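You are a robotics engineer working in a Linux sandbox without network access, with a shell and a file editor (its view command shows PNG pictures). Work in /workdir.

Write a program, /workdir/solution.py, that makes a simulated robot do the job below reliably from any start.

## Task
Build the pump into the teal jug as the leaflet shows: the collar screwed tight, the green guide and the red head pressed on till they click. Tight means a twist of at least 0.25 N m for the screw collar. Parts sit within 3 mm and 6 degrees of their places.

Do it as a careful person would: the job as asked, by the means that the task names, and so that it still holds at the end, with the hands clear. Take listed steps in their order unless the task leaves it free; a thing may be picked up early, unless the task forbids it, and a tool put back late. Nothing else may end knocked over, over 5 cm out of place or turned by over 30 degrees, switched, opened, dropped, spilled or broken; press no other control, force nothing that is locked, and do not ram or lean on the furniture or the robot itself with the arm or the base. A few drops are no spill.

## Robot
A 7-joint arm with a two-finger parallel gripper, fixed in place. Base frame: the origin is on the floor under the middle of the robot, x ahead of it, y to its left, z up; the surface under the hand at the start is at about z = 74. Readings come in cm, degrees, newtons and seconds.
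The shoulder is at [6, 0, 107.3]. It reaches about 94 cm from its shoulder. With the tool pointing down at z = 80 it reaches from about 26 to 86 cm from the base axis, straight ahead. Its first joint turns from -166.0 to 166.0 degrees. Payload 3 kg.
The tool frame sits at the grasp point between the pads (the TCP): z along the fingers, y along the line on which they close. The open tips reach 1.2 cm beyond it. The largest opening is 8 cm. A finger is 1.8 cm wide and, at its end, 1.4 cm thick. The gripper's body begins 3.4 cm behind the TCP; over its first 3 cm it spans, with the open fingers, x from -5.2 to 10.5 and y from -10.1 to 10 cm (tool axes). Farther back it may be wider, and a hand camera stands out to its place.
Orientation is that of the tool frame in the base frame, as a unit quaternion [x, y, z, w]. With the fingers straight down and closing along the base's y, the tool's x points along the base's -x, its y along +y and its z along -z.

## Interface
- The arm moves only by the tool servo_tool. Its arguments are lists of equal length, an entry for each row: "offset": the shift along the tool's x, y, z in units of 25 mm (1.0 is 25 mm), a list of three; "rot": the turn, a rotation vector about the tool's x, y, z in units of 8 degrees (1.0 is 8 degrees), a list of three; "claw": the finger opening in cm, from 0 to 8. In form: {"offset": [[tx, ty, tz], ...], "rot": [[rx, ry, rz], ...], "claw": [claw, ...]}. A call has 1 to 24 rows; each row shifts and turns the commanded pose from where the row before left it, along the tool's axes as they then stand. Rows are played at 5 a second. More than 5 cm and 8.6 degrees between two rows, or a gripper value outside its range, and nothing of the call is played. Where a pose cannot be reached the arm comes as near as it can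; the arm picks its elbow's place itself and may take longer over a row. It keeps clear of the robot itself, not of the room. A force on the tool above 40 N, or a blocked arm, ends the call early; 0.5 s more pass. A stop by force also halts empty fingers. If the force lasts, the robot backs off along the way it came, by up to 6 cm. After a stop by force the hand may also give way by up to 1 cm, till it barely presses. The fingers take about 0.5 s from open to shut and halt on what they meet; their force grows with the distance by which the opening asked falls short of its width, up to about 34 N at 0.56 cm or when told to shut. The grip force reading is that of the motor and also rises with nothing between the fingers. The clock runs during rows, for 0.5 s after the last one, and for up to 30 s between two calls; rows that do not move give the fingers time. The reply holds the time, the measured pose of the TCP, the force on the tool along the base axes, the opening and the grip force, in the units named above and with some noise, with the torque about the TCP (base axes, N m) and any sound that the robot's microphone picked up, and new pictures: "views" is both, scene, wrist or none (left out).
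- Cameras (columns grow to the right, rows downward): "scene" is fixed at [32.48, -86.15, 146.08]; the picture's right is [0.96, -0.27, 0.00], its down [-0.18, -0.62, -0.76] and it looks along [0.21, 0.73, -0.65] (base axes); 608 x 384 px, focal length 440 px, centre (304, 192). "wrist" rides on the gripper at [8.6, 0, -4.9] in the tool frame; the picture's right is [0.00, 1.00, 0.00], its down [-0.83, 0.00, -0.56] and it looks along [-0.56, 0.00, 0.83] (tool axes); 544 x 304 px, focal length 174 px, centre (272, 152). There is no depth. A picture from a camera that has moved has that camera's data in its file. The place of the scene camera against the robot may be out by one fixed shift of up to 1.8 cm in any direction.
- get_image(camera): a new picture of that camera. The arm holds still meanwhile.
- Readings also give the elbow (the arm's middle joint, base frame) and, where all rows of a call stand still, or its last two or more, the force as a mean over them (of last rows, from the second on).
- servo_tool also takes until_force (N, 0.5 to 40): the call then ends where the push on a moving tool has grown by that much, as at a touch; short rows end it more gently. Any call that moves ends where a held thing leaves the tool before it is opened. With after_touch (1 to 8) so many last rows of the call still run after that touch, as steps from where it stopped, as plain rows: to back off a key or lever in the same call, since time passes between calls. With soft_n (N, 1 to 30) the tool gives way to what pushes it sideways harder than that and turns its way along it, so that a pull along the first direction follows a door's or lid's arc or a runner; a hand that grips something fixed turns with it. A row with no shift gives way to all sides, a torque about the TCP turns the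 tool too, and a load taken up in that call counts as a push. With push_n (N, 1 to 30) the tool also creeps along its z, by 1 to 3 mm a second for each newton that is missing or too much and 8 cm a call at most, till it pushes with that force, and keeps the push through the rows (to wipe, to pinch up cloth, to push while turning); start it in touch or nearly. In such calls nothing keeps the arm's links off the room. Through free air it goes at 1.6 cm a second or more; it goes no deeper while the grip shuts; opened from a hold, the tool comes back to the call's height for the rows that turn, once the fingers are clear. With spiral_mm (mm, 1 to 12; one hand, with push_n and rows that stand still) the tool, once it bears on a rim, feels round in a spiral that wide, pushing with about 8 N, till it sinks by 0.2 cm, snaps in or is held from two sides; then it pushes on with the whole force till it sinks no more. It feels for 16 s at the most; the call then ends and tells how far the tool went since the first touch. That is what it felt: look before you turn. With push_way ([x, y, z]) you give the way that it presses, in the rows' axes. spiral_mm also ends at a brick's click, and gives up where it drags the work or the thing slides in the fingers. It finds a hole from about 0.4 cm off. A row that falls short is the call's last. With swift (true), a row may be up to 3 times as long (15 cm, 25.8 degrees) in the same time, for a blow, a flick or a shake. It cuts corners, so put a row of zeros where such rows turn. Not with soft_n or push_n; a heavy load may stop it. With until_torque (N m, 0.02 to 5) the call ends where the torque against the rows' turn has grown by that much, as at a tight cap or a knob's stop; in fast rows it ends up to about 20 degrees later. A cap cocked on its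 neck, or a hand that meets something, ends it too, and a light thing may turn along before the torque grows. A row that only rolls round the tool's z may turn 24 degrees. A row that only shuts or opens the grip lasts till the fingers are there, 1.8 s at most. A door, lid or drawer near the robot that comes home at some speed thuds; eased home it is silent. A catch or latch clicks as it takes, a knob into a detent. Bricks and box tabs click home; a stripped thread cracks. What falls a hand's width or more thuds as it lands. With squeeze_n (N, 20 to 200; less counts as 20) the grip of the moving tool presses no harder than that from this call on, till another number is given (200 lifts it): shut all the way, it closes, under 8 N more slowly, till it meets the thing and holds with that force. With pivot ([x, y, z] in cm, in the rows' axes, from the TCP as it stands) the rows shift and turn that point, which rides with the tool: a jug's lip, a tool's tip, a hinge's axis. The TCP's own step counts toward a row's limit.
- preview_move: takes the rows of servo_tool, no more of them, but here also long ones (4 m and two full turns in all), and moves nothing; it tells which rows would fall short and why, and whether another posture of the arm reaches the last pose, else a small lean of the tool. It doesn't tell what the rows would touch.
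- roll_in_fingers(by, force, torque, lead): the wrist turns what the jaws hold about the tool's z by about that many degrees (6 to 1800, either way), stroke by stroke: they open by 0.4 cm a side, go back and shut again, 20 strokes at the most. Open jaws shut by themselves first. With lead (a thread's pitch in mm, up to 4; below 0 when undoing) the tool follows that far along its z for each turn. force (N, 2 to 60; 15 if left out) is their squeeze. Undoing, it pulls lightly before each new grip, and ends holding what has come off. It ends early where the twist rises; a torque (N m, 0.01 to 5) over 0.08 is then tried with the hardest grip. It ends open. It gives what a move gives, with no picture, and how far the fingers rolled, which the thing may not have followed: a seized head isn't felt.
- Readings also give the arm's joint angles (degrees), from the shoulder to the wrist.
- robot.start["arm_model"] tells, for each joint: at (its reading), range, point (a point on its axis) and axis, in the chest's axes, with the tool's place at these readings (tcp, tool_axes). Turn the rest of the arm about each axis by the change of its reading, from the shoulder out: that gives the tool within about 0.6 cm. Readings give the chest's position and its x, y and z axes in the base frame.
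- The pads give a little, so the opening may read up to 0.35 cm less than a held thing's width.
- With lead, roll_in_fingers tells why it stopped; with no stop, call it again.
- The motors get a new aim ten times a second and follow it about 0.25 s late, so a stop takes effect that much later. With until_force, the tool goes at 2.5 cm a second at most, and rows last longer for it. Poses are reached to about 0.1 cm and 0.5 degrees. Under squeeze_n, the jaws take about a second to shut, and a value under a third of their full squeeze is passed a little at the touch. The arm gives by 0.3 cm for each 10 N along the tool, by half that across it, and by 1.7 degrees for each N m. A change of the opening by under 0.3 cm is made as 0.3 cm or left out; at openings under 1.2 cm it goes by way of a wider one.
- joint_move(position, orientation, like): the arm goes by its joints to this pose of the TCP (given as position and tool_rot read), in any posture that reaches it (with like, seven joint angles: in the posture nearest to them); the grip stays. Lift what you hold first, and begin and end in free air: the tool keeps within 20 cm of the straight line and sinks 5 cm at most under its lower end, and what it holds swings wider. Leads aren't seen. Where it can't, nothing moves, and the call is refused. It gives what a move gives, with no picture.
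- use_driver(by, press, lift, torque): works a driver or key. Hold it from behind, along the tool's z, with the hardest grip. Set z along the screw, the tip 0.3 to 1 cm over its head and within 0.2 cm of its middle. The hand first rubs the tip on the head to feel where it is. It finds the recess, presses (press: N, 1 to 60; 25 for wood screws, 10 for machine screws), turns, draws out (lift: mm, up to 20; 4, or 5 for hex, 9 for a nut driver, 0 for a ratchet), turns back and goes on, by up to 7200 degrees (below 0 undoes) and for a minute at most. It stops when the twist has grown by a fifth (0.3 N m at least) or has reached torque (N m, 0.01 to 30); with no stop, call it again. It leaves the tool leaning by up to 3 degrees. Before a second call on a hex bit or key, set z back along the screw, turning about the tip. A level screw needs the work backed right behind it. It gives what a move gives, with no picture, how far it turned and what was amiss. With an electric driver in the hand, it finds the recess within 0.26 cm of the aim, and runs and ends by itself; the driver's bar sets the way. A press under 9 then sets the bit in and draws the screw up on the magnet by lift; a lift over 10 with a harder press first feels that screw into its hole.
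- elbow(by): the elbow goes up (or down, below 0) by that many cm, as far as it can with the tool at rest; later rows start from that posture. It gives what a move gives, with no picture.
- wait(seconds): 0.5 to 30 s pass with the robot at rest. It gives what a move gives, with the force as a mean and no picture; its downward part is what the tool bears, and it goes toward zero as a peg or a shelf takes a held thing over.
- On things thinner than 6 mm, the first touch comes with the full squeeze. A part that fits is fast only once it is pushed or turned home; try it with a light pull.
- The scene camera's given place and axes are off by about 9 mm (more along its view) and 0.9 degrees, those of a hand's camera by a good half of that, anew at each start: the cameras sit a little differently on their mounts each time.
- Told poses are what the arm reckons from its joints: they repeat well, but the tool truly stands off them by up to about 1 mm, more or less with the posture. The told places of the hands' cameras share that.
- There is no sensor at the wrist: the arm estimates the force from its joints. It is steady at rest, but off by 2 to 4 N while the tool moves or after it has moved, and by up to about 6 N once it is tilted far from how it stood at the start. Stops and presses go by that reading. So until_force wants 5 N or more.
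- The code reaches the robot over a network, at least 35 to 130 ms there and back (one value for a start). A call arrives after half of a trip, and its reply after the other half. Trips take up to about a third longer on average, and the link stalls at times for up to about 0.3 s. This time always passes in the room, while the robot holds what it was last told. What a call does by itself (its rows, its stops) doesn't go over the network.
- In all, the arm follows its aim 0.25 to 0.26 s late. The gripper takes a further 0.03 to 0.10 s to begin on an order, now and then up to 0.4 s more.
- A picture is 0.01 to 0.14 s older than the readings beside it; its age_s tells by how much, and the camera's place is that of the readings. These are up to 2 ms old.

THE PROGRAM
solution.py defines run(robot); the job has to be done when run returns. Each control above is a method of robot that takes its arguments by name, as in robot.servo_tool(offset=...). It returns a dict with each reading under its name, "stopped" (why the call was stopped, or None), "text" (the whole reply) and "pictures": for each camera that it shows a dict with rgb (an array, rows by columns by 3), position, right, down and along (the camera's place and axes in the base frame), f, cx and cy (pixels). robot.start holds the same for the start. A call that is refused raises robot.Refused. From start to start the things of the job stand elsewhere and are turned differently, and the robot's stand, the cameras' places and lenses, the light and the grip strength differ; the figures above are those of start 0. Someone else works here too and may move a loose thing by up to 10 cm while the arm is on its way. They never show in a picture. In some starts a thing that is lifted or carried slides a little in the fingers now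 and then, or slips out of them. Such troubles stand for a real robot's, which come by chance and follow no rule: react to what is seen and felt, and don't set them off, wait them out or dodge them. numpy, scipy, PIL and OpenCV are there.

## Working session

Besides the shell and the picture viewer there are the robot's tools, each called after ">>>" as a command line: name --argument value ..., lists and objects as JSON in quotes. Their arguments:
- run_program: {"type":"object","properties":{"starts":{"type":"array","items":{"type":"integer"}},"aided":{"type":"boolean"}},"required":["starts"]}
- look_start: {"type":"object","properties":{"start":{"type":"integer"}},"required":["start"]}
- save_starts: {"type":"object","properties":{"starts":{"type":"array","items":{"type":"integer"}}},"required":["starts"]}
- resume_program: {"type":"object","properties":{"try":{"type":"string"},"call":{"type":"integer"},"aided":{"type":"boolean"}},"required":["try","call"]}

Start 0 reads:
t: 0.0
position: [30.6, -37.63, 113.62]
tool_rot: [0.0, 1.0, 0.0, 0.0]
wrist_force: [0.0, 0.0, 0.0]
moment: [0.0, 0.0, 0.0]
opening: 8.0
grip_force: 0.0
joint angles: [-1.8, -30.0, -46.8, 128.6, -22.3, 74.2, -38.2]
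elbow: [-5.11, -5.71, 137.5]
chest position: [0.0, -0.01, 107.31]
chest axes: [[1.0, 0.0, 0.0], [0.0, 1.0, 0.0], [0.0, 0.0, 1.0]]
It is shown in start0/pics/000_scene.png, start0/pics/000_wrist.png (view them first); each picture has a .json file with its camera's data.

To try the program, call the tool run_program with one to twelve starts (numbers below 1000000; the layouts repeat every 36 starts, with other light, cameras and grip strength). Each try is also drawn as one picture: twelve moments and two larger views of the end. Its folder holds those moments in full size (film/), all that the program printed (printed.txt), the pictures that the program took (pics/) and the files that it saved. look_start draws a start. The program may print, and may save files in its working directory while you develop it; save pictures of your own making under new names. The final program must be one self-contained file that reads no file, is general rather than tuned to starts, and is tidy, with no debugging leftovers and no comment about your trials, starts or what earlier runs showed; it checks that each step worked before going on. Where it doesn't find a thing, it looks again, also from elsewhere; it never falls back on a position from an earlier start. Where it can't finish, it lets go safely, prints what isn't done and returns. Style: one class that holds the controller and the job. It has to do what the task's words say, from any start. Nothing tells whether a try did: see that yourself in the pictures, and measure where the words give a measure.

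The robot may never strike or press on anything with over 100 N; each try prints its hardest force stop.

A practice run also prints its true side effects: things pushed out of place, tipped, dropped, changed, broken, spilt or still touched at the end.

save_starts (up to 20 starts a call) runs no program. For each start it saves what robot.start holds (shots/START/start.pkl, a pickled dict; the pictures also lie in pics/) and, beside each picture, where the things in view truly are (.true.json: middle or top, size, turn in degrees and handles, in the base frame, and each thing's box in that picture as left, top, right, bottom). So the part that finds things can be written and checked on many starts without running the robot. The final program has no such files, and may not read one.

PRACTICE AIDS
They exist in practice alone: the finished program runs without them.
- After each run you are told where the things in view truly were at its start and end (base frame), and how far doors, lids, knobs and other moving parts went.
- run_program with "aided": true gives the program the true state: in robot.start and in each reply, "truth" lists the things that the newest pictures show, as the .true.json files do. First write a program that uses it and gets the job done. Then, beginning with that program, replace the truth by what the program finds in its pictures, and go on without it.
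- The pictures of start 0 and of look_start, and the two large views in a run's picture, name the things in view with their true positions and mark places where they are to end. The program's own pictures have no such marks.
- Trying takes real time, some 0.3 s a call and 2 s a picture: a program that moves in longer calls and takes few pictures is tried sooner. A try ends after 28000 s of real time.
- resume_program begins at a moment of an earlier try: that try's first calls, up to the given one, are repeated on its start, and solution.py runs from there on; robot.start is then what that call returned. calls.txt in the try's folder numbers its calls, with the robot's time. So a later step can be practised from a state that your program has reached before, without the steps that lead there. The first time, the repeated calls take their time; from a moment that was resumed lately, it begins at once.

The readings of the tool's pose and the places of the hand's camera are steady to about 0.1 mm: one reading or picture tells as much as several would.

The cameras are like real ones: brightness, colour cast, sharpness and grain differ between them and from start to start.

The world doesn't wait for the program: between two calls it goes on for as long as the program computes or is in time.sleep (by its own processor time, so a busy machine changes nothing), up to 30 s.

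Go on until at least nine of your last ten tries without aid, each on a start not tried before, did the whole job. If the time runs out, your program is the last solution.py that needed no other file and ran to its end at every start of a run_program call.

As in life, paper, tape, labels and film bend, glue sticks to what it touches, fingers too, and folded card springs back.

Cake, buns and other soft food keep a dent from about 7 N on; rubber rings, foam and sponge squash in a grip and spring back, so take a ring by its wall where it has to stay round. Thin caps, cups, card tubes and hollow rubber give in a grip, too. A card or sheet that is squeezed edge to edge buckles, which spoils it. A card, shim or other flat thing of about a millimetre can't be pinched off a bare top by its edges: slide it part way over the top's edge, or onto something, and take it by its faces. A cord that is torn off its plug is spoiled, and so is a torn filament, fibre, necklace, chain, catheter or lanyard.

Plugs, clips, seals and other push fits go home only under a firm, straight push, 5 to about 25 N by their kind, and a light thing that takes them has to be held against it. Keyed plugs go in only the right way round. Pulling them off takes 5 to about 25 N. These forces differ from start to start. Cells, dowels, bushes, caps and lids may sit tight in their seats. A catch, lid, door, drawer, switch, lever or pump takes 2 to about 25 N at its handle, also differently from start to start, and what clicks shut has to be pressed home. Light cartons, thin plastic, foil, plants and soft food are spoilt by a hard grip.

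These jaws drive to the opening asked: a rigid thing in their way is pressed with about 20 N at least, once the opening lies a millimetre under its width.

```bash
cd /workdir; ls -laR . | head -50; cat start0/pics/*.json; nproc; free -g; python3 -c "import numpy, scipy, cv2, PIL; print(numpy.__version__, scipy.__version__, cv2.__version__, PIL.__version__)"; python3 --version
```

```text
.:
total 16
drwxr-xr-x  4 agent agent 4096 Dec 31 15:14 .
drwxr-xr-x 22 root  root  4096 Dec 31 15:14 ..
drwxr-xr-x  2 agent agent 4096 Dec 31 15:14 pics
drwxr-xr-x  3 agent agent 4096 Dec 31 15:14 start0

./pics:
total 8
drwxr-xr-x 2 agent agent 4096 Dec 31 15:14 .
drwxr-xr-x 4 agent agent 4096 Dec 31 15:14 ..

./start0:
total 12
drwxr-xr-x 3 agent agent 4096 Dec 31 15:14 .
drwxr-xr-x 4 agent agent 4096 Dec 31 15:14 ..
drwxr-xr-x 2 agent agent 4096 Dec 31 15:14 pics

./start0/pics:
total 512
drwxr-xr-x 2 agent agent   4096 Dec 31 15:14 .
drwxr-xr-x 3 agent agent   4096 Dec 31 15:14 ..
-rw-r--r-- 1 agent agent    197 Jan  1  1970 000_scene.json
-rw-r--r-- 1 agent agent 298574 Jan  1  1970 000_scene.png
-rw-r--r-- 1 agent agent    194 Jan  1  1970 000_wrist.json
-rw-r--r-- 1 agent agent 205375 Jan  1  1970 000_wrist.png
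{"position": [32.48, -86.15, 146.08], "right": [0.9617, -0.2742, 0.0], "down": [-0.1775, -0.6227, -0.7621], "along": [0.2089, 0.7329, -0.6475], "f": 439.5, "cx": 304.0, "cy": 192.0, "age_s": 0.098}{"position": [22.1, -37.67, 118.57], "right": [-0.0002, 1.0, 0.0015], "down": [0.8266, -0.0007, 0.5628], "along": [0.5628, 0.0014, -0.8266], "f": 173.8, "cx": 272.0, "cy": 152.0, "age_s": 0.129}2
               total        used        free      shared  buff/cache   available
Mem:               3           0           3           0           0           3
Swap:              0           0           0
2.3.5 1.16.1 4.12.0 12.3.0
Python 3.13.15
```

View /workdir/start0/pics/000_scene.png

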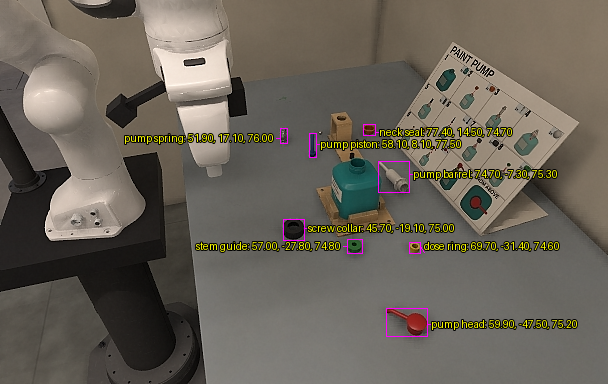

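View /workdir/start0/pics/000_wrist.png

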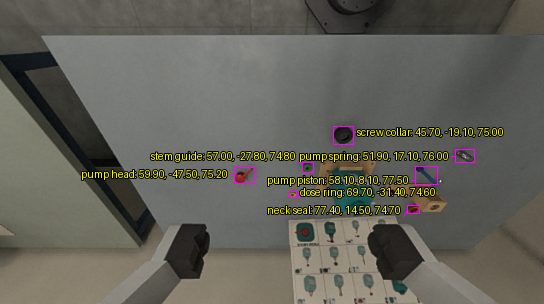

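>>> save_starts --starts '[0,1,2,3,4,5,6,7,8,9,10,11,12,13,14,15,16,17,18,19]'

```text
shots/0: start.pkl, pics/000_scene.true.json, pics/000_wrist.true.json
shots/1: start.pkl, pics/000_scene.true.json, pics/000_wrist.true.json
shots/2: start.pkl, pics/000_scene.true.json, pics/000_wrist.true.json
shots/3: start.pkl, pics/000_scene.true.json, pics/000_wrist.true.json
shots/4: start.pkl, pics/000_scene.true.json, pics/000_wrist.true.json
shots/5: start.pkl, pics/000_scene.true.json, pics/000_wrist.true.json
shots/6: start.pkl, pics/000_scene.true.json, pics/000_wrist.true.json
shots/7: start.pkl, pics/000_scene.true.json, pics/000_wrist.true.json
shots/8: start.pkl, pics/000_scene.true.json, pics/000_wrist.true.json
shots/9: start.pkl, pics/000_scene.true.json, pics/000_wrist.true.json
shots/10: start.pkl, pics/000_scene.true.json, pics/000_wrist.true.json
shots/11: start.pkl, pics/000_scene.true.json, pics/000_wrist.true.json
shots/12: start.pkl, pics/000_scene.true.json, pics/000_wrist.true.json
shots/13: start.pkl, pics/000_scene.true.json, pics/000_wrist.true.json
shots/14: start.pkl, pics/000_scene.true.json, pics/000_wrist.true.json
shots/15: start.pkl, pics/000_scene.true.json, pics/000_wrist.true.json
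shots/16: start.pkl, pics/000_scene.true.json, pics/000_wrist.true.json
shots/17: start.pkl, pics/000_scene.true.json, pics/000_wrist.true.json
shots/18: start.pkl, pics/000_scene.true.json, pics/000_wrist.true.json
shots/19: start.pkl, pics/000_scene.true.json, pics/000_wrist.true.json
```

>>> look_start --start 1

```text
t: 0.0
position: [44.75, 16.95, 110.31]
tool_rot: [0.0, 1.0, 0.0, -0.001]
wrist_force: [0.0, 0.0, 0.0]
moment: [0.0, 0.0, 0.0]
opening: 8.0
grip_force: 0.0
joint angles: [22.6, -23.1, 0.9, 137.8, 0.4, 65.3, 23.2]
elbow: [1.5, -1.71, 139.6]
chest position: [-0.02, 0.0, 107.29]
chest axes: [[1.0, -0.0002, 0.0], [0.0002, 1.0, 0.0], [0.0, 0.0, 1.0]]
pictures: runs/002_start1/pics/000_scene.png, runs/002_start1/pics/000_wrist.png
```

```bash
cd /workdir; ls -R shots/0 runs; cat shots/0/pics/000_scene.true.json; echo; python3 -c "
import pickle
d=pickle.load(open('shots/0/start.pkl','rb'))
for k,v in d.items():
    if k=='pictures':
        for c,p in v.items(): print(c,{a:(b if a!='rgb' else b.shape) for a,b in p.items()})
    else: print(k,':',v)
"
```

```text
runs:
002_start1

runs/002_start1:
pics

runs/002_start1/pics:
000_scene.json
000_scene.png
000_wrist.json
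000_wrist.png

shots/0:
pics
start.pkl

shots/0/pics:
000_scene.json
000_scene.png
000_scene.true.json
000_wrist.json
000_wrist.png
000_wrist.true.json
{"time_s": 0.0, "things": [{"name": "neck seal", "centre": [77.4, 14.5, 74.7], "size": [3.7, 3.7, 1.5], "yaw": -98.0, "tilt": 0, "foot_top_z": [74.0, 75.5], "box": [363, 124, 375, 135]}, {"name": "pump barrel", "centre": [74.7, -7.3, 75.3], "size": [3.7, 3.7, 13.2], "yaw": 6.0, "tilt": 84, "foot_top_z": [72.3, 78.3], "box": [378, 161, 409, 192]}, {"name": "pump spring", "centre": [51.9, 17.1, 76.0], "size": [1.9, 1.8, 4.0], "yaw": 109.0, "tilt": 0, "foot_top_z": [74.0, 78.0], "box": [280, 128, 287, 143]}, {"name": "pump piston", "centre": [58.1, 8.1, 77.5], "size": [2.0, 2.0, 7.0], "yaw": 4.0, "tilt": 0, "foot_top_z": [74.0, 81.0], "box": [309, 133, 316, 157]}, {"name": "dose ring", "centre": [69.7, -31.4, 74.6], "size": [2.1, 2.1, 1.2], "yaw": 82.0, "tilt": 0, "foot_top_z": [74.0, 75.2], "box": [409, 242, 420, 253]}, {"name": "screw collar", "centre": [45.7, -19.1, 75.0], "size": [4.8, 4.8, 2.0], "yaw": -36.0, "tilt": 0, "foot_top_z": [74.0, 76.0], "box": [283, 219, 304, 240]}, {"name": "stem guide", "centre": [57.0, -27.8, 74.8], "size": [3.2, 3.2, 1.7], "yaw": 65.0, "tilt": 0, "foot_top_z": [74.0, 75.7], "box": [347, 239, 362, 253]}, {"name": "pump head", "centre": [59.9, -47.5, 75.2], "size": [7.7, 3.6, 2.4], "yaw": 131.0, "tilt": 0, "foot_top_z": [74.0, 76.4], "box": [386, 308, 427, 336]}]}
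stopped : None
text : t: 0.0
position: [30.6, -37.63, 113.62]
tool_rot: [0.0, 1.0, 0.0, 0.0]
wrist_force: [0.0, 0.0, 0.0]
moment: [0.0, 0.0, 0.0]
opening: 8.0
grip_force: 0.0
joint angles: [-1.8, -30.0, -46.8, 128.6, -22.3, 74.2, -38.2]
elbow: [-5.11, -5.71, 137.5]
chest position: [0.0, -0.01, 107.31]
chest axes: [[1.0, 0.0, 0.0], [0.0, 1.0, 0.0], [0.0, 0.0, 1.0]]
t : 0.0
position : [30.6, -37.63, 113.62]
tool_rot : [0.0, 1.0, 0.0, 0.0]
wrist_force : [0.0, 0.0, 0.0]
moment : [0.0, 0.0, 0.0]
opening : 8.0
grip_force : 0.0
joint angles : [-1.8, -30.0, -46.8, 128.6, -22.3, 74.2, -38.2]
elbow : [-5.11, -5.71, 137.5]
chest position : [0.0, -0.01, 107.31]
chest axes : [[1.0, 0.0, 0.0], [0.0, 1.0, 0.0], [0.0, 0.0, 1.0]]
scene {'position': array([ 32.48, -86.15, 146.08]), 'right': array([ 0.9617, -0.2742,  0.    ]), 'down': array([-0.1775, -0.6227, -0.7621]), 'along': array([ 0.2089,  0.7329, -0.6475]), 'f': 439.5, 'cx': 304.0, 'cy': 192.0, 'age_s': 0.098, 'rgb': (384, 608, 3)}
wrist {'position': array([ 22.1 , -37.67, 118.57]), 'right': array([-2.0e-04,  1.0e+00,  1.5e-03]), 'down': array([ 8.266e-01, -7.000e-04,  5.628e-01]), 'along': array([ 0.5628,  0.0014, -0.8266]), 'f': 173.8, 'cx': 272.0, 'cy': 152.0, 'age_s': 0.129, 'rgb': (304, 544, 3)}
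arm_model : {'at': [-1.81, -29.99, -46.82, 128.64, -22.26, 74.16, -38.17], 'range': [[-164.0, 164.0], [-99.0, 99.0], [-164.0, 164.0], [6.0, 174.0], [-164.0, 164.0], [-33.0, 179.0], [-209.0, 119.0]], 'point': [[6.0, 0.0, 0.0], [6.0, 0.0, 0.0], [-9.79, 0.5, 27.37], [-5.09, -5.67, 30.19], [23.68, -32.22, 27.02], [23.68, -32.22, 27.02], [30.6, -37.64, 16.32]], 'axis': [[0.0, 0.0, 1.0], [0.0315, 0.9995, 0.0], [-0.4996, 0.0158, 0.8661], [0.6528, 0.6641, 0.3645], [0.7567, -0.5937, -0.2737], [0.6173, 0.7867, 0.0002], [-0.0005, 0.0006, -1.0]], 'slides': [False, False, False, False, False, False, False], 'tcp': [30.6, -37.63, 6.32], 'tool_axes': [[-1.0, -0.0009, 0.0005], [-0.0009, 1.0, 0.0006], [-0.0005, 0.0006, -1.0]]}
```

View /workdir/runs/002_start1/pics/000_scene.png

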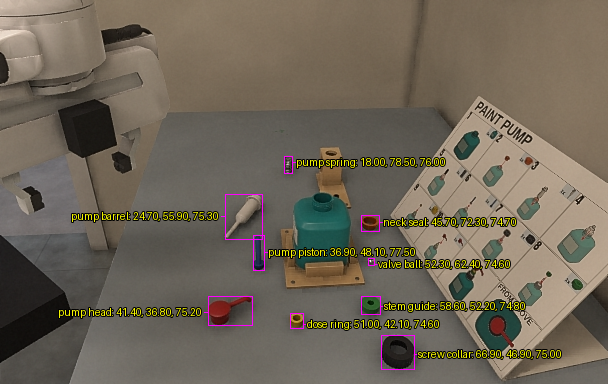

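>>> save_starts --starts '[20,21,22,23,24,25,26,27,28,29,30,31,32,33,34,35]'

```text
shots/20: start.pkl, pics/000_scene.true.json, pics/000_wrist.true.json
shots/21: start.pkl, pics/000_scene.true.json, pics/000_wrist.true.json
shots/22: start.pkl, pics/000_scene.true.json, pics/000_wrist.true.json
shots/23: start.pkl, pics/000_scene.true.json, pics/000_wrist.true.json
shots/24: start.pkl, pics/000_scene.true.json, pics/000_wrist.true.json
shots/25: start.pkl, pics/000_scene.true.json, pics/000_wrist.true.json
shots/26: start.pkl, pics/000_scene.true.json, pics/000_wrist.true.json
shots/27: start.pkl, pics/000_scene.true.json, pics/000_wrist.true.json
shots/28: start.pkl, pics/000_scene.true.json, pics/000_wrist.true.json
shots/29: start.pkl, pics/000_scene.true.json, pics/000_wrist.true.json
shots/30: start.pkl, pics/000_scene.true.json, pics/000_wrist.true.json
shots/31: start.pkl, pics/000_scene.true.json, pics/000_wrist.true.json
shots/32: start.pkl, pics/000_scene.true.json, pics/000_wrist.true.json
shots/33: start.pkl, pics/000_scene.true.json, pics/000_wrist.true.json
shots/34: start.pkl, pics/000_scene.true.json, pics/000_wrist.true.json
shots/35: start.pkl, pics/000_scene.true.json, pics/000_wrist.true.json
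```

```bash
cd /workdir; mkdir -p dev; cat > dev/tab.py <<'E'
import json,pickle,sys,numpy as np
from PIL import Image
for s in range(20):
    d=pickle.load(open(f'shots/{s}/start.pkl','rb'))
    T={}
    for c in('scene','wrist'):
        for t in json.load(open(f'shots/{s}/pics/000_{c}.true.json'))['things']: T[t['name']]=t
    print(s,d['position'],d['chest position'],d['pictures']['scene']['position'],d['pictures']['scene']['f'],d['pictures']['wrist']['f'])
    for n,t in sorted(T.items()): print('    ',n,t['centre'],t['size'],t['yaw'],t['tilt'], 'r=%.0f'%np.hypot(*t['centre'][:2]))
ims=[Image.open(f'shots/{s}/pics/000_scene.png') for s in range(12)]
W=Image.new('RGB',(608*3,384*4))
for i,m in enumerate(ims): W.paste(m,(608*(i%3),384*(i//3)))
W.save('dev/m.png')
E
python3 dev/tab.py | head -120
```

```text
0 [30.6, -37.63, 113.62] [0.0, -0.01, 107.31] [ 32.48 -86.15 146.08] 439.5 173.8
     dose ring [69.7, -31.4, 74.6] [2.1, 2.1, 1.2] 82.0 0 r=76
     neck seal [77.4, 14.5, 74.7] [3.7, 3.7, 1.5] -98.0 0 r=79
     pump barrel [74.7, -7.3, 75.3] [3.7, 3.7, 13.2] 6.0 84 r=75
     pump head [59.9, -47.5, 75.2] [7.7, 3.6, 2.4] 131.0 0 r=76
     pump piston [58.1, 8.1, 77.5] [2.0, 2.0, 7.0] 4.0 0 r=59
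     pump spring [51.9, 17.1, 76.0] [1.9, 1.8, 4.0] 109.0 0 r=55
     screw collar [45.7, -19.1, 75.0] [4.8, 4.8, 2.0] -36.0 0 r=50
     stem guide [57.0, -27.8, 74.8] [3.2, 3.2, 1.7] 65.0 0 r=63
1 [44.75, 16.95, 110.31] [-0.02, 0.0, 107.29] [ 86.06  -1.6  134.14] 482.1 173.8
     dose ring [51.0, 42.1, 74.6] [2.1, 2.1, 1.2] -95.0 0 r=66
     neck seal [45.7, 72.3, 74.7] [3.7, 3.7, 1.5] -81.0 0 r=86
     pump barrel [24.7, 55.9, 75.3] [3.7, 3.7, 13.2] -160.0 84 r=61
     pump head [41.4, 36.8, 75.2] [7.7, 3.6, 2.4] 75.0 0 r=55
     pump piston [36.9, 48.1, 77.5] [2.0, 2.0, 7.0] 139.0 0 r=61
     pump spring [18.0, 78.5, 76.0] [1.9, 1.8, 4.0] -97.0 0 r=81
     screw collar [66.9, 46.9, 75.0] [4.8, 4.8, 2.0] 5.0 0 r=82
     stem guide [58.6, 52.2, 74.8] [3.2, 3.2, 1.7] -39.0 0 r=78
     valve ball [52.3, 62.4, 74.6] [1.3, 1.3, 1.3] 172.0 0 r=81
2 [44.43, 24.28, 104.95] [0.01, 0.02, 107.29] [-19.15  38.72 159.67] 449.5 173.8
     dose ring [44.4, 69.0, 74.6] [2.1, 2.1, 1.2] -83.0 0 r=82
     neck seal [60.6, 47.3, 74.7] [3.7, 3.7, 1.5] 103.0 0 r=77
     pump barrel [30.8, 70.6, 75.9] [3.7, 3.7, 13.2] 135.0 90 r=77
     pump head [69.2, 41.6, 75.2] [7.7, 3.6, 2.4] -171.0 0 r=81
     pump piston [14.3, 56.6, 77.5] [2.0, 2.0, 7.0] 96.0 0 r=58
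     pump spring [9.2, 67.4, 76.0] [1.9, 1.8, 4.0] -177.0 0 r=68
     screw collar [42.3, 33.2, 75.0] [4.8, 4.8, 2.0] -73.0 0 r=54
     stem guide [60.0, 32.3, 74.8] [3.2, 3.2, 1.7] -60.0 0 r=68
     teal quart jug [43.7, 50.8, 81.0] [10.0, 10.0, 12.8] -45.0 0 r=67
3 [35.76, 40.69, 112.84] [-0.02, 0.01, 107.29] [ 18.25 -40.4  160.28] 513.5 173.8
     dose ring [65.4, -22.0, 74.6] [2.1, 2.1, 1.2] -39.0 0 r=69
     neck seal [58.2, 31.1, 74.7] [3.7, 3.7, 1.5] 8.0 0 r=66
     pump barrel [42.1, 10.7, 75.3] [3.7, 3.7, 13.2] 93.0 84 r=43
     pump head [70.3, -29.0, 75.2] [7.7, 3.6, 2.4] 40.0 0 r=76
     pump piston [58.7, 36.2, 77.5] [2.0, 2.0, 7.0] -4.0 0 r=69
     pump spring [55.1, 22.7, 76.0] [1.9, 1.8, 4.0] -77.0 0 r=60
     screw collar [74.6, -5.2, 75.0] [4.8, 4.8, 2.0] -54.0 0 r=75
     stem guide [45.2, -13.3, 74.8] [3.2, 3.2, 1.7] 22.0 0 r=47
     valve ball [55.2, -2.1, 75.2] [1.3, 1.3, 1.3] -123.0 0 r=55
4 [40.11, 27.38, 109.04] [-0.0, 0.01, 107.28] [ 29.42  81.92 142.46] 437.9 173.8
     dose ring [85.3, 4.7, 74.6] [2.1, 2.1, 1.2] -8.0 0 r=85
     neck seal [53.7, 27.2, 74.7] [3.7, 3.7, 1.5] 96.0 0 r=60
     pump barrel [61.7, 45.6, 75.3] [3.7, 3.7, 13.2] -179.0 84 r=77
     pump head [70.1, -16.2, 75.2] [7.7, 3.6, 2.4] -122.0 0 r=72
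     pump piston [85.3, 12.0, 77.5] [2.0, 2.0, 7.0] 22.0 0 r=86
     pump spring [78.9, 39.4, 76.0] [1.9, 1.8, 4.0] 155.0 0 r=88
     screw collar [65.5, 20.5, 75.0] [4.8, 4.8, 2.0] -134.0 0 r=69
     stem guide [64.7, -4.9, 74.8] [3.2, 3.2, 1.7] -3.0 0 r=65
5 [43.94, 19.8, 106.28] [-0.01, -0.01, 107.29] [ 16.71 -74.48 148.32] 450.3 173.8
     dose ring [49.0, -20.5, 74.6] [2.1, 2.1, 1.2] -47.0 0 r=53
     neck seal [73.5, 13.3, 74.7] [3.7, 3.7, 1.5] 12.0 0 r=75
     pump barrel [81.4, 6.6, 75.3] [3.7, 3.7, 13.2] 3.0 84 r=82
     pump head [67.3, -57.6, 75.2] [7.7, 3.6, 2.4] 69.0 0 r=89
     pump piston [66.9, 11.6, 77.5] [2.0, 2.0, 7.0] -121.0 0 r=68
     pump spring [71.9, -23.7, 76.0] [1.9, 1.8, 4.0] -172.0 0 r=76
     screw collar [62.9, -45.7, 75.0] [4.8, 4.8, 2.0] 80.0 0 r=78
     stem guide [54.7, -41.1, 74.8] [3.2, 3.2, 1.7] -106.0 0 r=68
6 [39.23, 29.4, 110.03] [0.0, 0.01, 107.29] [ 24.9   81.98 161.51] 527.5 173.8
     dose ring [73.8, 30.1, 74.6] [2.1, 2.1, 1.2] -139.0 0 r=80
     neck seal [43.0, 53.7, 74.7] [3.7, 3.7, 1.5] 85.0 0 r=69
     pump barrel [53.2, 46.6, 75.3] [3.7, 3.7, 13.2] 104.0 84 r=71
     pump head [68.5, 14.9, 75.2] [7.7, 3.6, 2.4] 1.0 0 r=70
     pump piston [73.7, 41.6, 77.5] [2.0, 2.0, 7.0] 61.0 0 r=85
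     pump spring [72.3, 55.1, 76.0] [1.9, 1.8, 4.0] 73.0 0 r=91
     screw collar [57.3, 20.7, 75.0] [4.8, 4.8, 2.0] 59.0 0 r=61
     stem guide [71.3, 21.4, 74.8] [3.2, 3.2, 1.7] 128.0 0 r=74
     teal quart jug [61.8, 35.0, 81.0] [10.0, 10.0, 12.8] -90.0 0 r=71
     valve ball [55.6, 59.3, 74.6] [1.3, 1.3, 1.3] 64.0 0 r=81
7 [10.73, 37.71, 113.65] [0.02, 0.01, 107.3] [ 91.93 -15.97 146.66] 449.0 173.8
     dose ring [57.1, 62.8, 74.6] [2.1, 2.1, 1.2] -21.0 0 r=85
     neck seal [63.2, 55.9, 74.7] [3.7, 3.7, 1.5] -55.0 0 r=84
     pump barrel [42.6, 42.1, 75.3] [3.7, 3.7, 13.2] 35.0 84 r=60
     pump head [49.4, 31.2, 75.2] [7.7, 3.6, 2.4] 127.0 0 r=58
     pump piston [34.3, 55.0, 77.5] [2.0, 2.0, 7.0] -10.0 0 r=65
     pump spring [37.8, 59.8, 76.0] [1.9, 1.8, 4.0] -162.0 0 r=71
     screw collar [67.8, 22.9, 75.0] [4.8, 4.8, 2.0] 151.0 0 r=72
     stem guide [63.3, 39.7, 74.8] [3.2, 3.2, 1.7] -141.0 0 r=75
     valve ball [58.3, 35.6, 74.6] [1.3, 1.3, 1.3] -122.0 0 r=68
8 [41.71, 27.45, 112.48] [0.0, 0.01, 107.31] [ -6.87  42.21 150.94] 456.5 173.8
     dose ring [70.5, 52.7, 74.6] [2.1, 2.1, 1.2] 140.0 0 r=88
     neck seal [61.0, 40.0, 74.7] [3.7, 3.7, 1.5] 155.0 0 r=73
     pump barrel [41.0, 45.7, 75.3] [3.7, 3.7, 13.2] 80.0 84 r=61
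     pump head [67.6, 34.9, 75.2] [7.7, 3.6, 2.4] -124.0 0 r=76
     pump piston [37.7, 61.3, 77.5] [2.0, 2.0, 7.0] 45.0 0 r=72
     pump spring [30.8, 69.2, 76.0] [1.9, 1.8, 4.0] -31.0 0 r=76
     screw collar [66.0, 60.1, 75.0] [4.8, 4.8, 2.0] 51.0 0 r=89
     stem guide [77.1, 22.5, 74.8] [3.2, 3.2, 1.7] -134.0 0 r=80
     teal quart jug [54.3, 54.3, 81.0] [10.0, 10.0, 12.8] -45.0 0 r=77
     valve ball [29.5, 58.2, 74.6] [1.3, 1.3, 1.3] 104.0 0 r=65
9 [48.45, -2.57, 103.0] [-0.01, -0.0, 107.29] [ 23.52  56.44 156.16] 511.9 173.8
     dose ring [65.7, -15.6, 74.6] [2.1, 2.1, 1.2] -68.0 0 r=68
     neck seal [73.4, -6.4, 74.7] [3.7, 3.7, 1.5] 32.0 0 r=74
     pump barrel [70.9, 11.7, 75.5] [3.7, 3.7, 13.2] 141.0 86 r=72
     pump head [51.5, 2.7, 75.2] [7.7, 3.6, 2.4] 62.0 0 r=52
     pump piston [59.6, 33.8, 77.5] [2.0, 2.0, 7.0] -113.0 0 r=69
     pump spring [78.5, 35.1, 76.0] [1.9, 1.8, 4.0] -149.0 0 r=86
     screw collar [72.0, -19.8, 75.0] [4.8, 4.8, 2.0] 158.0 0 r=75
     stem guide [57.6, -15.5, 74.8] [3.2, 3.2, 1.7] 15.0 0 r=60
     teal quart jug [61.8, 0.0, 81.0] [10.0, 10.0, 12.8] -90.0 0 r=62
     valve ball [46.1, 7.5, 74.6] [1.3, 1.3, 1.3] -170.0 0 r=47
10 [52.73, -14.16, 106.36] [0.0, -0.0, 107.3] [ 24.11  50.73 158.38] 460.6 173.8
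     dose ring [55.7, -15.0, 74.6] [2.1, 2.1, 1.2] -119.0 0 r=58
     neck seal [57.0, 26.3, 74.7] [3.7, 3.7, 1.5] 136.0 0 r=63
     pump barrel [42.9, 31.4, 75.3] [3.7, 3.7, 13.2] 90.0 84 r=53
     pump head [59.7, -4.7, 75.2] [7.7, 3.6, 2.4] -173.0 0 r=60
     pump piston [49.5, 21.6, 77.5] [2.0, 2.0, 7.0] 104.0 0 r=54
     pump spring [63.4, 33.1, 76.0] [1.9, 1.8, 4.0] 124.0 0 r=72
     screw collar [44.3, 7.7, 75.0] [4.8, 4.8, 2.0] 167.0 0 r=45
     stem guide [73.0, 7.9, 74.8] [3.2, 3.2, 1.7] -101.0 0 r=73
     teal quart jug [61.8, 10.0, 81.0] [10.0, 10.0, 12.8] -90.0 0 r=63
     valve ball [46.4, 3.0, 74.6] [1.3, 1.3, 1.3] 7.0 0 r=46
11 [41.4, 6.0, 111.21] [-0.0, 0.01, 107.3] [  8.07 -74.71 169.02] 527.5 173.8
     dose ring [55.0, 7.3, 74.6] [2.1, 2.1, 1.2] 19.0 0 r=55
     neck seal [63.9, 22.1, 74.7] [3.7, 3.7, 1.5] -123.0 0 r=68
     pump barrel [74.5, 45.6, 75.3] [3.7, 3.7, 13.2] 98.0 84 r=87
     pump head [68.3, -14.9, 75.2] [7.7, 3.6, 2.4] 54.0 0 r=70
     pump piston [77.3, 32.2, 77.5] [2.0, 2.0, 7.0] -139.0 0 r=84
     pump spring [82.7, 6.4, 76.0] [1.9, 1.8, 4.0] 129.0 0 r=83
     screw collar [44.2, -15.7, 75.0] [4.8, 4.8, 2.0] -143.0 0 r=47
     stem guide [79.6, -10.3, 74.8] [3.2, 3.2, 1.7] 15.0 0 r=80
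```

View /workdir/dev/m.png

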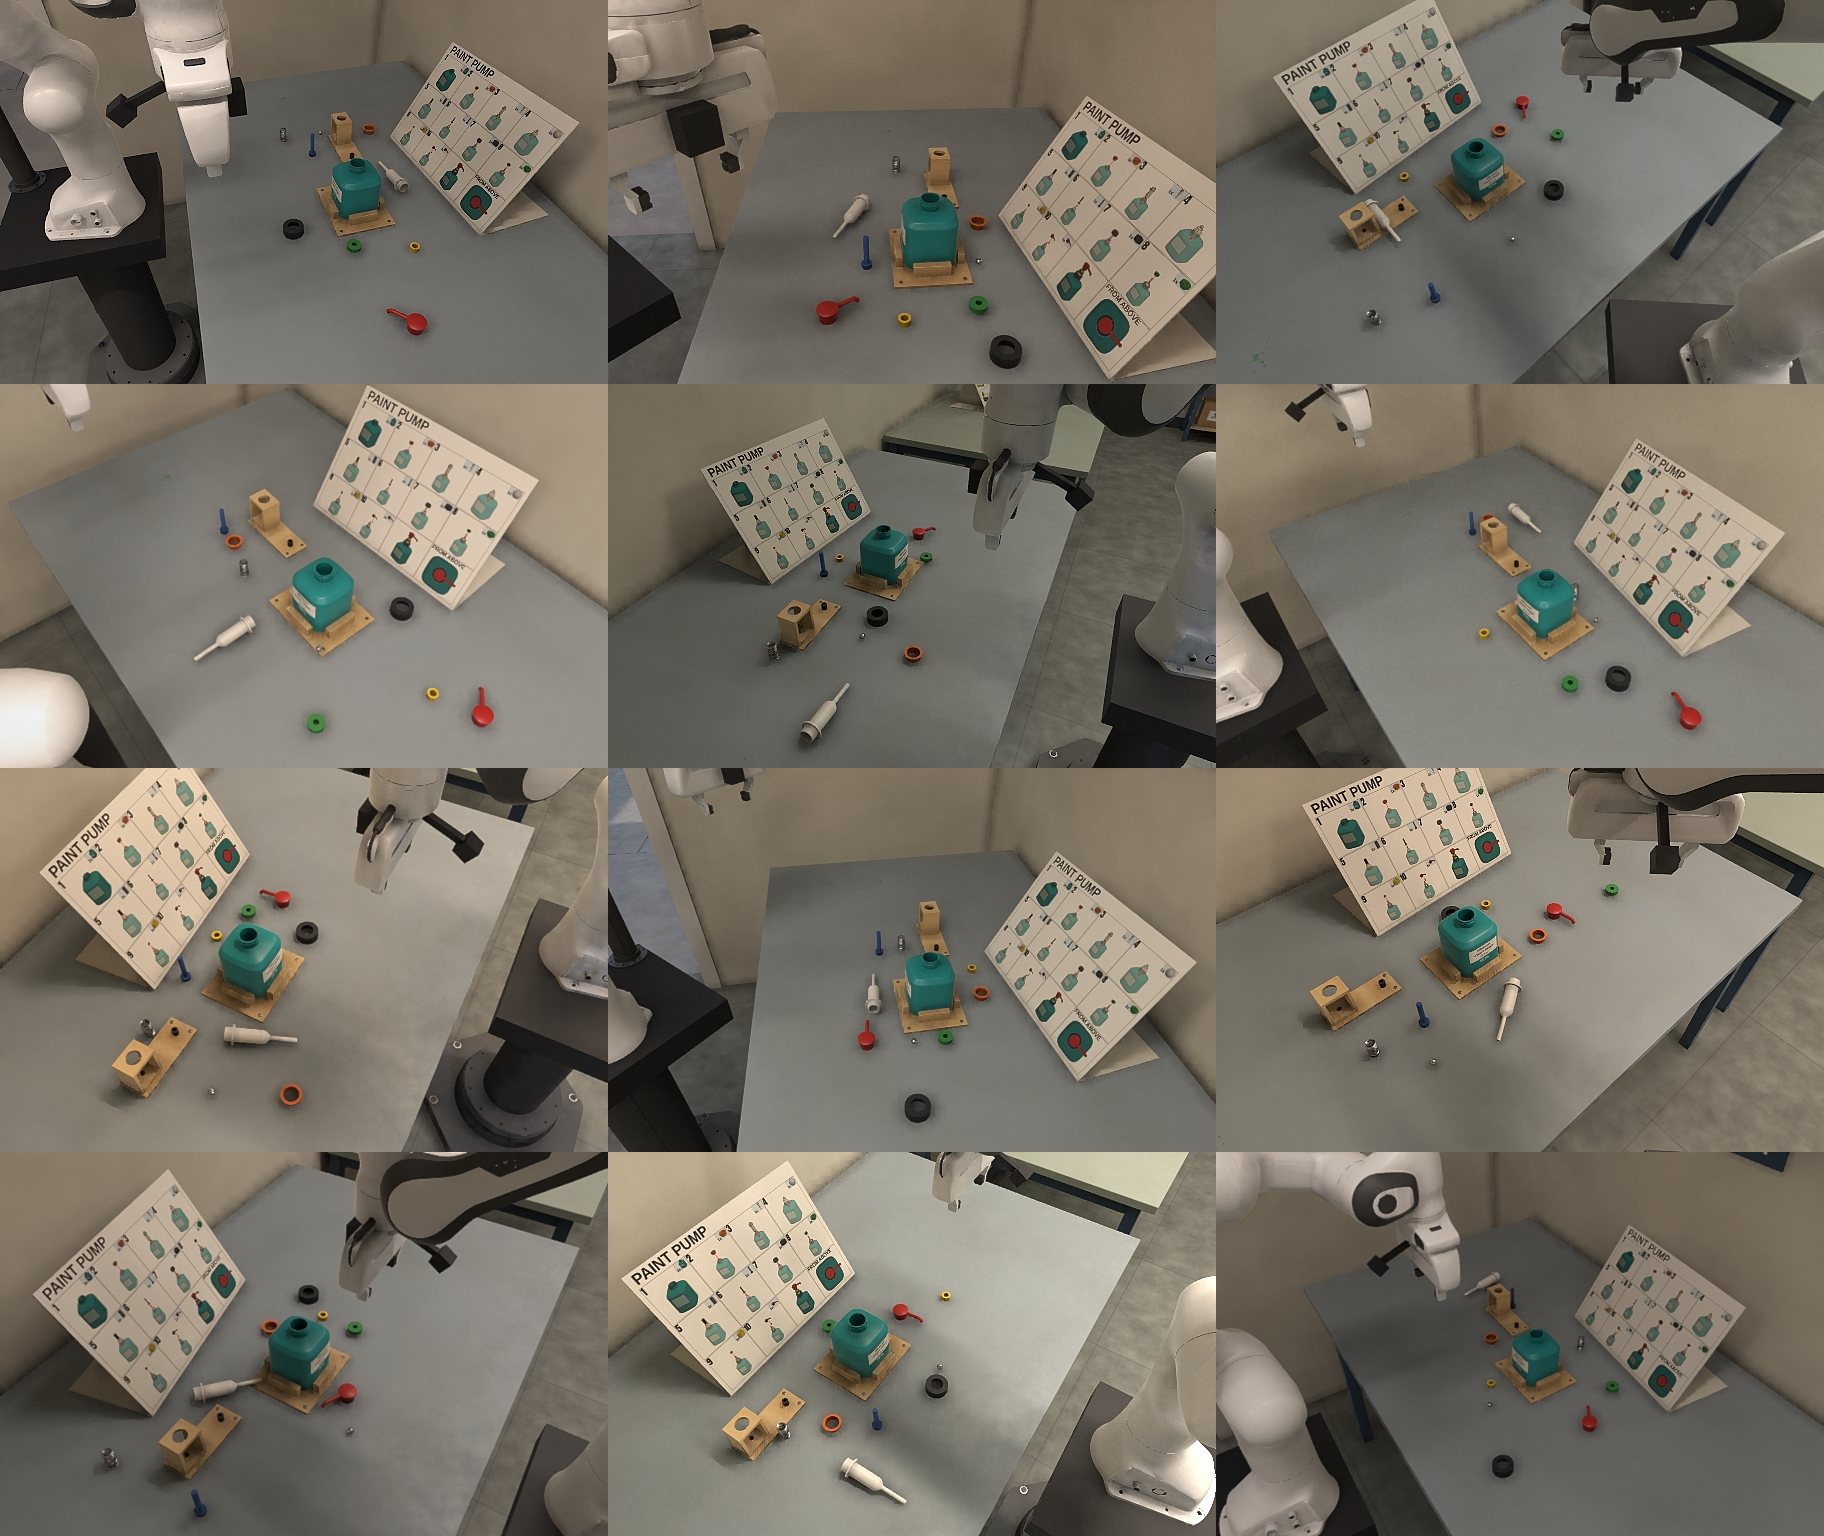

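```bash
cd /workdir; cat > dev/tab2.py <<'E'
import json,pickle,sys,numpy as np
from PIL import Image
for s in range(36):
    d=pickle.load(open(f'shots/{s}/start.pkl','rb'))
    T={}
    for c in('scene','wrist'):
        for t in json.load(open(f'shots/{s}/pics/000_{c}.true.json'))['things']: T[t['name']]=t
    o=f'{s:2d} '
    for n in ['teal quart jug','neck seal','pump barrel','valve ball','pump spring','pump piston','screw collar','stem guide','dose ring','pump head']:
        t=T.get(n)
        if t: o+='%s r%.0f z%.1f t%d|'%(n.split()[-1][:4],np.hypot(*t['centre'][:2]),t['centre'][2],t['tilt'])
        else: o+='%s -- |'%n.split()[-1][:4]
    print(o, T.get('teal quart jug',{}).get('centre'), T.get('teal quart jug',{}).get('yaw'), set(T)-set(['teal quart jug','neck seal','pump barrel','valve ball','pump spring','pump piston','screw collar','stem guide','dose ring','pump head']))
for k in (1,2):
  ims=[Image.open(f'shots/{s}/pics/000_scene.png') for s in range(12*k,12*k+12)]
  W=Image.new('RGB',(608*3,384*4))
  for i,m in enumerate(ims): W.paste(m,(608*(i%3),384*(i//3)))
  W.save(f'dev/m{k}.png')
E
python3 dev/tab2.py
```

```text
 0 jug -- |seal r79 z74.7 t0|barr r75 z75.3 t84|ball -- |spri r55 z76.0 t0|pist r59 z77.5 t0|coll r50 z75.0 t0|guid r63 z74.8 t0|ring r76 z74.6 t0|head r76 z75.2 t0| None None set()
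 1 jug -- |seal r86 z74.7 t0|barr r61 z75.3 t84|ball r81 z74.6 t0|spri r81 z76.0 t0|pist r61 z77.5 t0|coll r82 z75.0 t0|guid r78 z74.8 t0|ring r66 z74.6 t0|head r55 z75.2 t0| None None set()
 2 jug r67 z81.0 t0|seal r77 z74.7 t0|barr r77 z75.9 t90|ball -- |spri r68 z76.0 t0|pist r58 z77.5 t0|coll r54 z75.0 t0|guid r68 z74.8 t0|ring r82 z74.6 t0|head r81 z75.2 t0| [43.7, 50.8, 81.0] -45.0 set()
 3 jug -- |seal r66 z74.7 t0|barr r43 z75.3 t84|ball r55 z75.2 t0|spri r60 z76.0 t0|pist r69 z77.5 t0|coll r75 z75.0 t0|guid r47 z74.8 t0|ring r69 z74.6 t0|head r76 z75.2 t0| None None set()
 4 jug -- |seal r60 z74.7 t0|barr r77 z75.3 t84|ball -- |spri r88 z76.0 t0|pist r86 z77.5 t0|coll r69 z75.0 t0|guid r65 z74.8 t0|ring r85 z74.6 t0|head r72 z75.2 t0| None None set()
 5 jug -- |seal r75 z74.7 t0|barr r82 z75.3 t84|ball -- |spri r76 z76.0 t0|pist r68 z77.5 t0|coll r78 z75.0 t0|guid r68 z74.8 t0|ring r53 z74.6 t0|head r89 z75.2 t0| None None set()
 6 jug r71 z81.0 t0|seal r69 z74.7 t0|barr r71 z75.3 t84|ball r81 z74.6 t0|spri r91 z76.0 t0|pist r85 z77.5 t0|coll r61 z75.0 t0|guid r74 z74.8 t0|ring r80 z74.6 t0|head r70 z75.2 t0| [61.8, 35.0, 81.0] -90.0 set()
 7 jug -- |seal r84 z74.7 t0|barr r60 z75.3 t84|ball r68 z74.6 t0|spri r71 z76.0 t0|pist r65 z77.5 t0|coll r72 z75.0 t0|guid r75 z74.8 t0|ring r85 z74.6 t0|head r58 z75.2 t0| None None set()
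 8 jug r77 z81.0 t0|seal r73 z74.7 t0|barr r61 z75.3 t84|ball r65 z74.6 t0|spri r76 z76.0 t0|pist r72 z77.5 t0|coll r89 z75.0 t0|guid r80 z74.8 t0|ring r88 z74.6 t0|head r76 z75.2 t0| [54.3, 54.3, 81.0] -45.0 set()
 9 jug r62 z81.0 t0|seal r74 z74.7 t0|barr r72 z75.5 t86|ball r47 z74.6 t0|spri r86 z76.0 t0|pist r69 z77.5 t0|coll r75 z75.0 t0|guid r60 z74.8 t0|ring r68 z74.6 t0|head r52 z75.2 t0| [61.8, 0.0, 81.0] -90.0 set()
10 jug r63 z81.0 t0|seal r63 z74.7 t0|barr r53 z75.3 t84|ball r46 z74.6 t0|spri r72 z76.0 t0|pist r54 z77.5 t0|coll r45 z75.0 t0|guid r73 z74.8 t0|ring r58 z74.6 t0|head r60 z75.2 t0| [61.8, 10.0, 81.0] -90.0 set()
11 jug r67 z81.0 t0|seal r68 z74.7 t0|barr r87 z75.3 t84|ball -- |spri r83 z76.0 t0|pist r84 z77.5 t0|coll r47 z75.0 t0|guid r80 z74.8 t0|ring r55 z74.6 t0|head r70 z75.2 t0| [66.8, 5.0, 81.0] -90.0 set()
12 jug -- |seal r81 z74.7 t0|barr r53 z75.3 t84|ball -- |spri r72 z76.0 t0|pist r73 z77.5 t0|coll r74 z75.0 t0|guid r73 z74.8 t0|ring r86 z74.6 t0|head r82 z75.2 t0| None None set()
13 jug -- |seal r53 z74.7 t0|barr r79 z75.3 t84|ball r71 z74.6 t0|spri r66 z76.0 t0|pist r69 z77.5 t0|coll r49 z75.0 t0|guid r57 z74.8 t0|ring r78 z74.6 t0|head r48 z75.2 t0| None None set()
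14 jug r77 z81.0 t0|seal r57 z74.7 t0|barr r83 z75.3 t84|ball -- |spri r63 z76.0 t0|pist r86 z77.5 t0|coll r65 z75.0 t0|guid r80 z74.8 t0|ring r80 z74.6 t0|head r62 z75.2 t0| [61.4, 47.2, 81.0] -45.0 set()
15 jug r68 z81.0 t0|seal r59 z74.7 t0|barr r55 z75.3 t84|ball r67 z74.6 t0|spri r76 z76.0 t0|pist r80 z77.5 t0|coll r74 z75.0 t0|guid r63 z74.8 t0|ring r62 z74.6 t0|head r81 z75.2 t0| [36.6, 57.8, 81.0] -45.0 set()
16 jug -- |seal r72 z74.7 t0|barr r79 z75.5 t86|ball r55 z74.6 t0|spri r68 z76.0 t0|pist r73 z77.5 t0|coll r56 z75.0 t0|guid r78 z74.8 t0|ring r55 z74.6 t0|head r80 z75.2 t0| None None set()
17 jug -- |seal r93 z74.7 t0|barr r75 z75.3 t84|ball -- |spri r57 z76.0 t0|pist r80 z77.5 t0|coll r63 z75.0 t0|guid r83 z74.8 t0|ring r62 z74.6 t0|head r75 z75.2 t0| None None set()
18 jug -- |seal r73 z74.7 t0|barr r88 z75.4 t86|ball -- |spri r83 z76.0 t0|pist r71 z77.5 t0|coll r69 z75.0 t0|guid r75 z74.8 t0|ring r60 z74.6 t0|head r87 z75.2 t0| None None set()
19 jug r67 z81.0 t0|seal r55 z74.7 t0|barr r52 z75.3 t84|ball r83 z74.6 t0|spri r67 z76.0 t0|pist r61 z77.5 t0|coll r53 z75.0 t0|guid r52 z74.8 t0|ring r77 z74.6 t0|head r70 z75.2 t0| [66.8, 0.0, 81.0] -90.0 set()
20 jug -- |seal r83 z74.7 t0|barr r82 z75.3 t84|ball r69 z74.6 t0|spri r77 z76.0 t0|pist r78 z77.5 t0|coll r46 z75.0 t0|guid r61 z74.8 t0|ring r55 z74.6 t0|head r68 z75.2 t0| None None set()
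21 jug -- |seal r76 z74.7 t0|barr r64 z75.3 t84|ball -- |spri r79 z76.0 t0|pist r89 z77.5 t0|coll r52 z75.0 t0|guid r58 z74.8 t0|ring r76 z74.6 t0|head r79 z75.2 t0| None None set()
22 jug -- |seal r69 z74.7 t0|barr r75 z75.3 t84|ball r63 z74.6 t0|spri r69 z76.0 t0|pist r57 z77.5 t0|coll r64 z75.0 t0|guid r91 z74.8 t0|ring r91 z74.6 t0|head r85 z75.2 t0| None None set()
23 jug -- |seal r50 z74.7 t0|barr r92 z75.3 t84|ball -- |spri r51 z76.0 t0|pist r88 z77.5 t0|coll r69 z75.0 t0|guid r39 z74.8 t0|ring r59 z74.6 t0|head r58 z75.2 t0| None None set()
24 jug -- |seal r86 z74.7 t0|barr r60 z75.3 t84|ball r65 z75.2 t0|spri r87 z76.0 t0|pist r73 z77.5 t0|coll r76 z75.0 t0|guid r83 z74.8 t0|ring r82 z74.6 t0|head r65 z75.2 t0| None None set()
25 jug -- |seal r73 z74.7 t0|barr r56 z75.3 t84|ball -- |spri r72 z76.0 t0|pist r83 z77.5 t0|coll r83 z75.0 t0|guid r91 z74.8 t0|ring r93 z74.6 t0|head r73 z75.2 t0| None None set()
26 jug r64 z81.0 t0|seal r58 z74.7 t0|barr r81 z75.3 t84|ball -- |spri r61 z76.0 t0|pist r83 z77.5 t0|coll r45 z75.0 t0|guid r66 z74.8 t0|ring r51 z74.6 t0|head r52 z75.2 t0| [61.8, 15.0, 81.0] -90.0 set()
27 jug r67 z81.0 t0|seal r54 z74.7 t0|barr r67 z75.3 t84|ball r59 z74.6 t0|spri r55 z76.0 t0|pist r67 z77.5 t0|coll r56 z75.0 t0|guid r56 z74.8 t0|ring r68 z74.6 t0|head r55 z75.2 t0| [47.2, 47.2, 81.0] -45.0 set()
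28 jug -- |seal r56 z74.7 t0|barr r66 z75.3 t84|ball -- |spri r78 z76.0 t0|pist r74 z77.5 t0|coll r77 z75.0 t0|guid r63 z74.8 t0|ring r80 z74.6 t0|head r44 z75.2 t0| None None set()
29 jug r62 z81.0 t0|seal r43 z74.7 t0|barr r76 z75.3 t84|ball -- |spri r64 z76.0 t0|pist r54 z77.5 t0|coll r59 z75.0 t0|guid r69 z74.8 t0|ring r49 z74.6 t0|head r65 z75.2 t0| [61.8, 0.0, 81.0] -90.0 set()
30 jug -- |seal r80 z74.7 t0|barr r55 z75.3 t84|ball r79 z74.6 t0|spri r55 z76.0 t0|pist r51 z77.5 t0|coll r54 z75.0 t0|guid r78 z74.8 t0|ring r79 z74.6 t0|head r70 z75.2 t0| None None set()
31 jug -- |seal r83 z74.7 t0|barr r80 z75.3 t84|ball -- |spri r57 z76.0 t0|pist r67 z77.5 t0|coll r43 z75.0 t0|guid r73 z74.8 t0|ring r72 z74.6 t0|head r83 z75.2 t0| None None set()
32 jug r62 z81.0 t0|seal r74 z74.7 t0|barr r64 z75.3 t84|ball r55 z74.6 t0|spri r63 z76.0 t0|pist r50 z77.5 t0|coll r62 z75.0 t0|guid r51 z74.8 t0|ring r72 z74.6 t0|head r44 z75.2 t0| [61.8, 5.0, 81.0] -90.0 set()
33 jug -- |seal r73 z74.7 t0|barr r55 z75.3 t84|ball -- |spri r62 z76.0 t0|pist r55 z77.5 t0|coll r61 z75.0 t0|guid r81 z74.8 t0|ring r72 z74.6 t0|head r90 z75.2 t0| None None set()
34 jug r64 z81.0 t0|seal r45 z74.7 t0|barr r80 z75.3 t84|ball -- |spri r65 z76.0 t0|pist r72 z77.5 t0|coll r71 z75.0 t0|guid r51 z74.8 t0|ring r66 z74.6 t0|head r50 z75.2 t0| [61.8, 15.0, 81.0] -90.0 set()
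35 jug r72 z81.0 t0|seal r62 z74.7 t0|barr r82 z75.3 t84|ball r66 z74.6 t0|spri r79 z76.0 t0|pist r75 z77.5 t0|coll r70 z75.0 t0|guid r76 z74.8 t0|ring r60 z74.6 t0|head r67 z75.2 t0| [43.7, 57.8, 81.0] -45.0 set()
```

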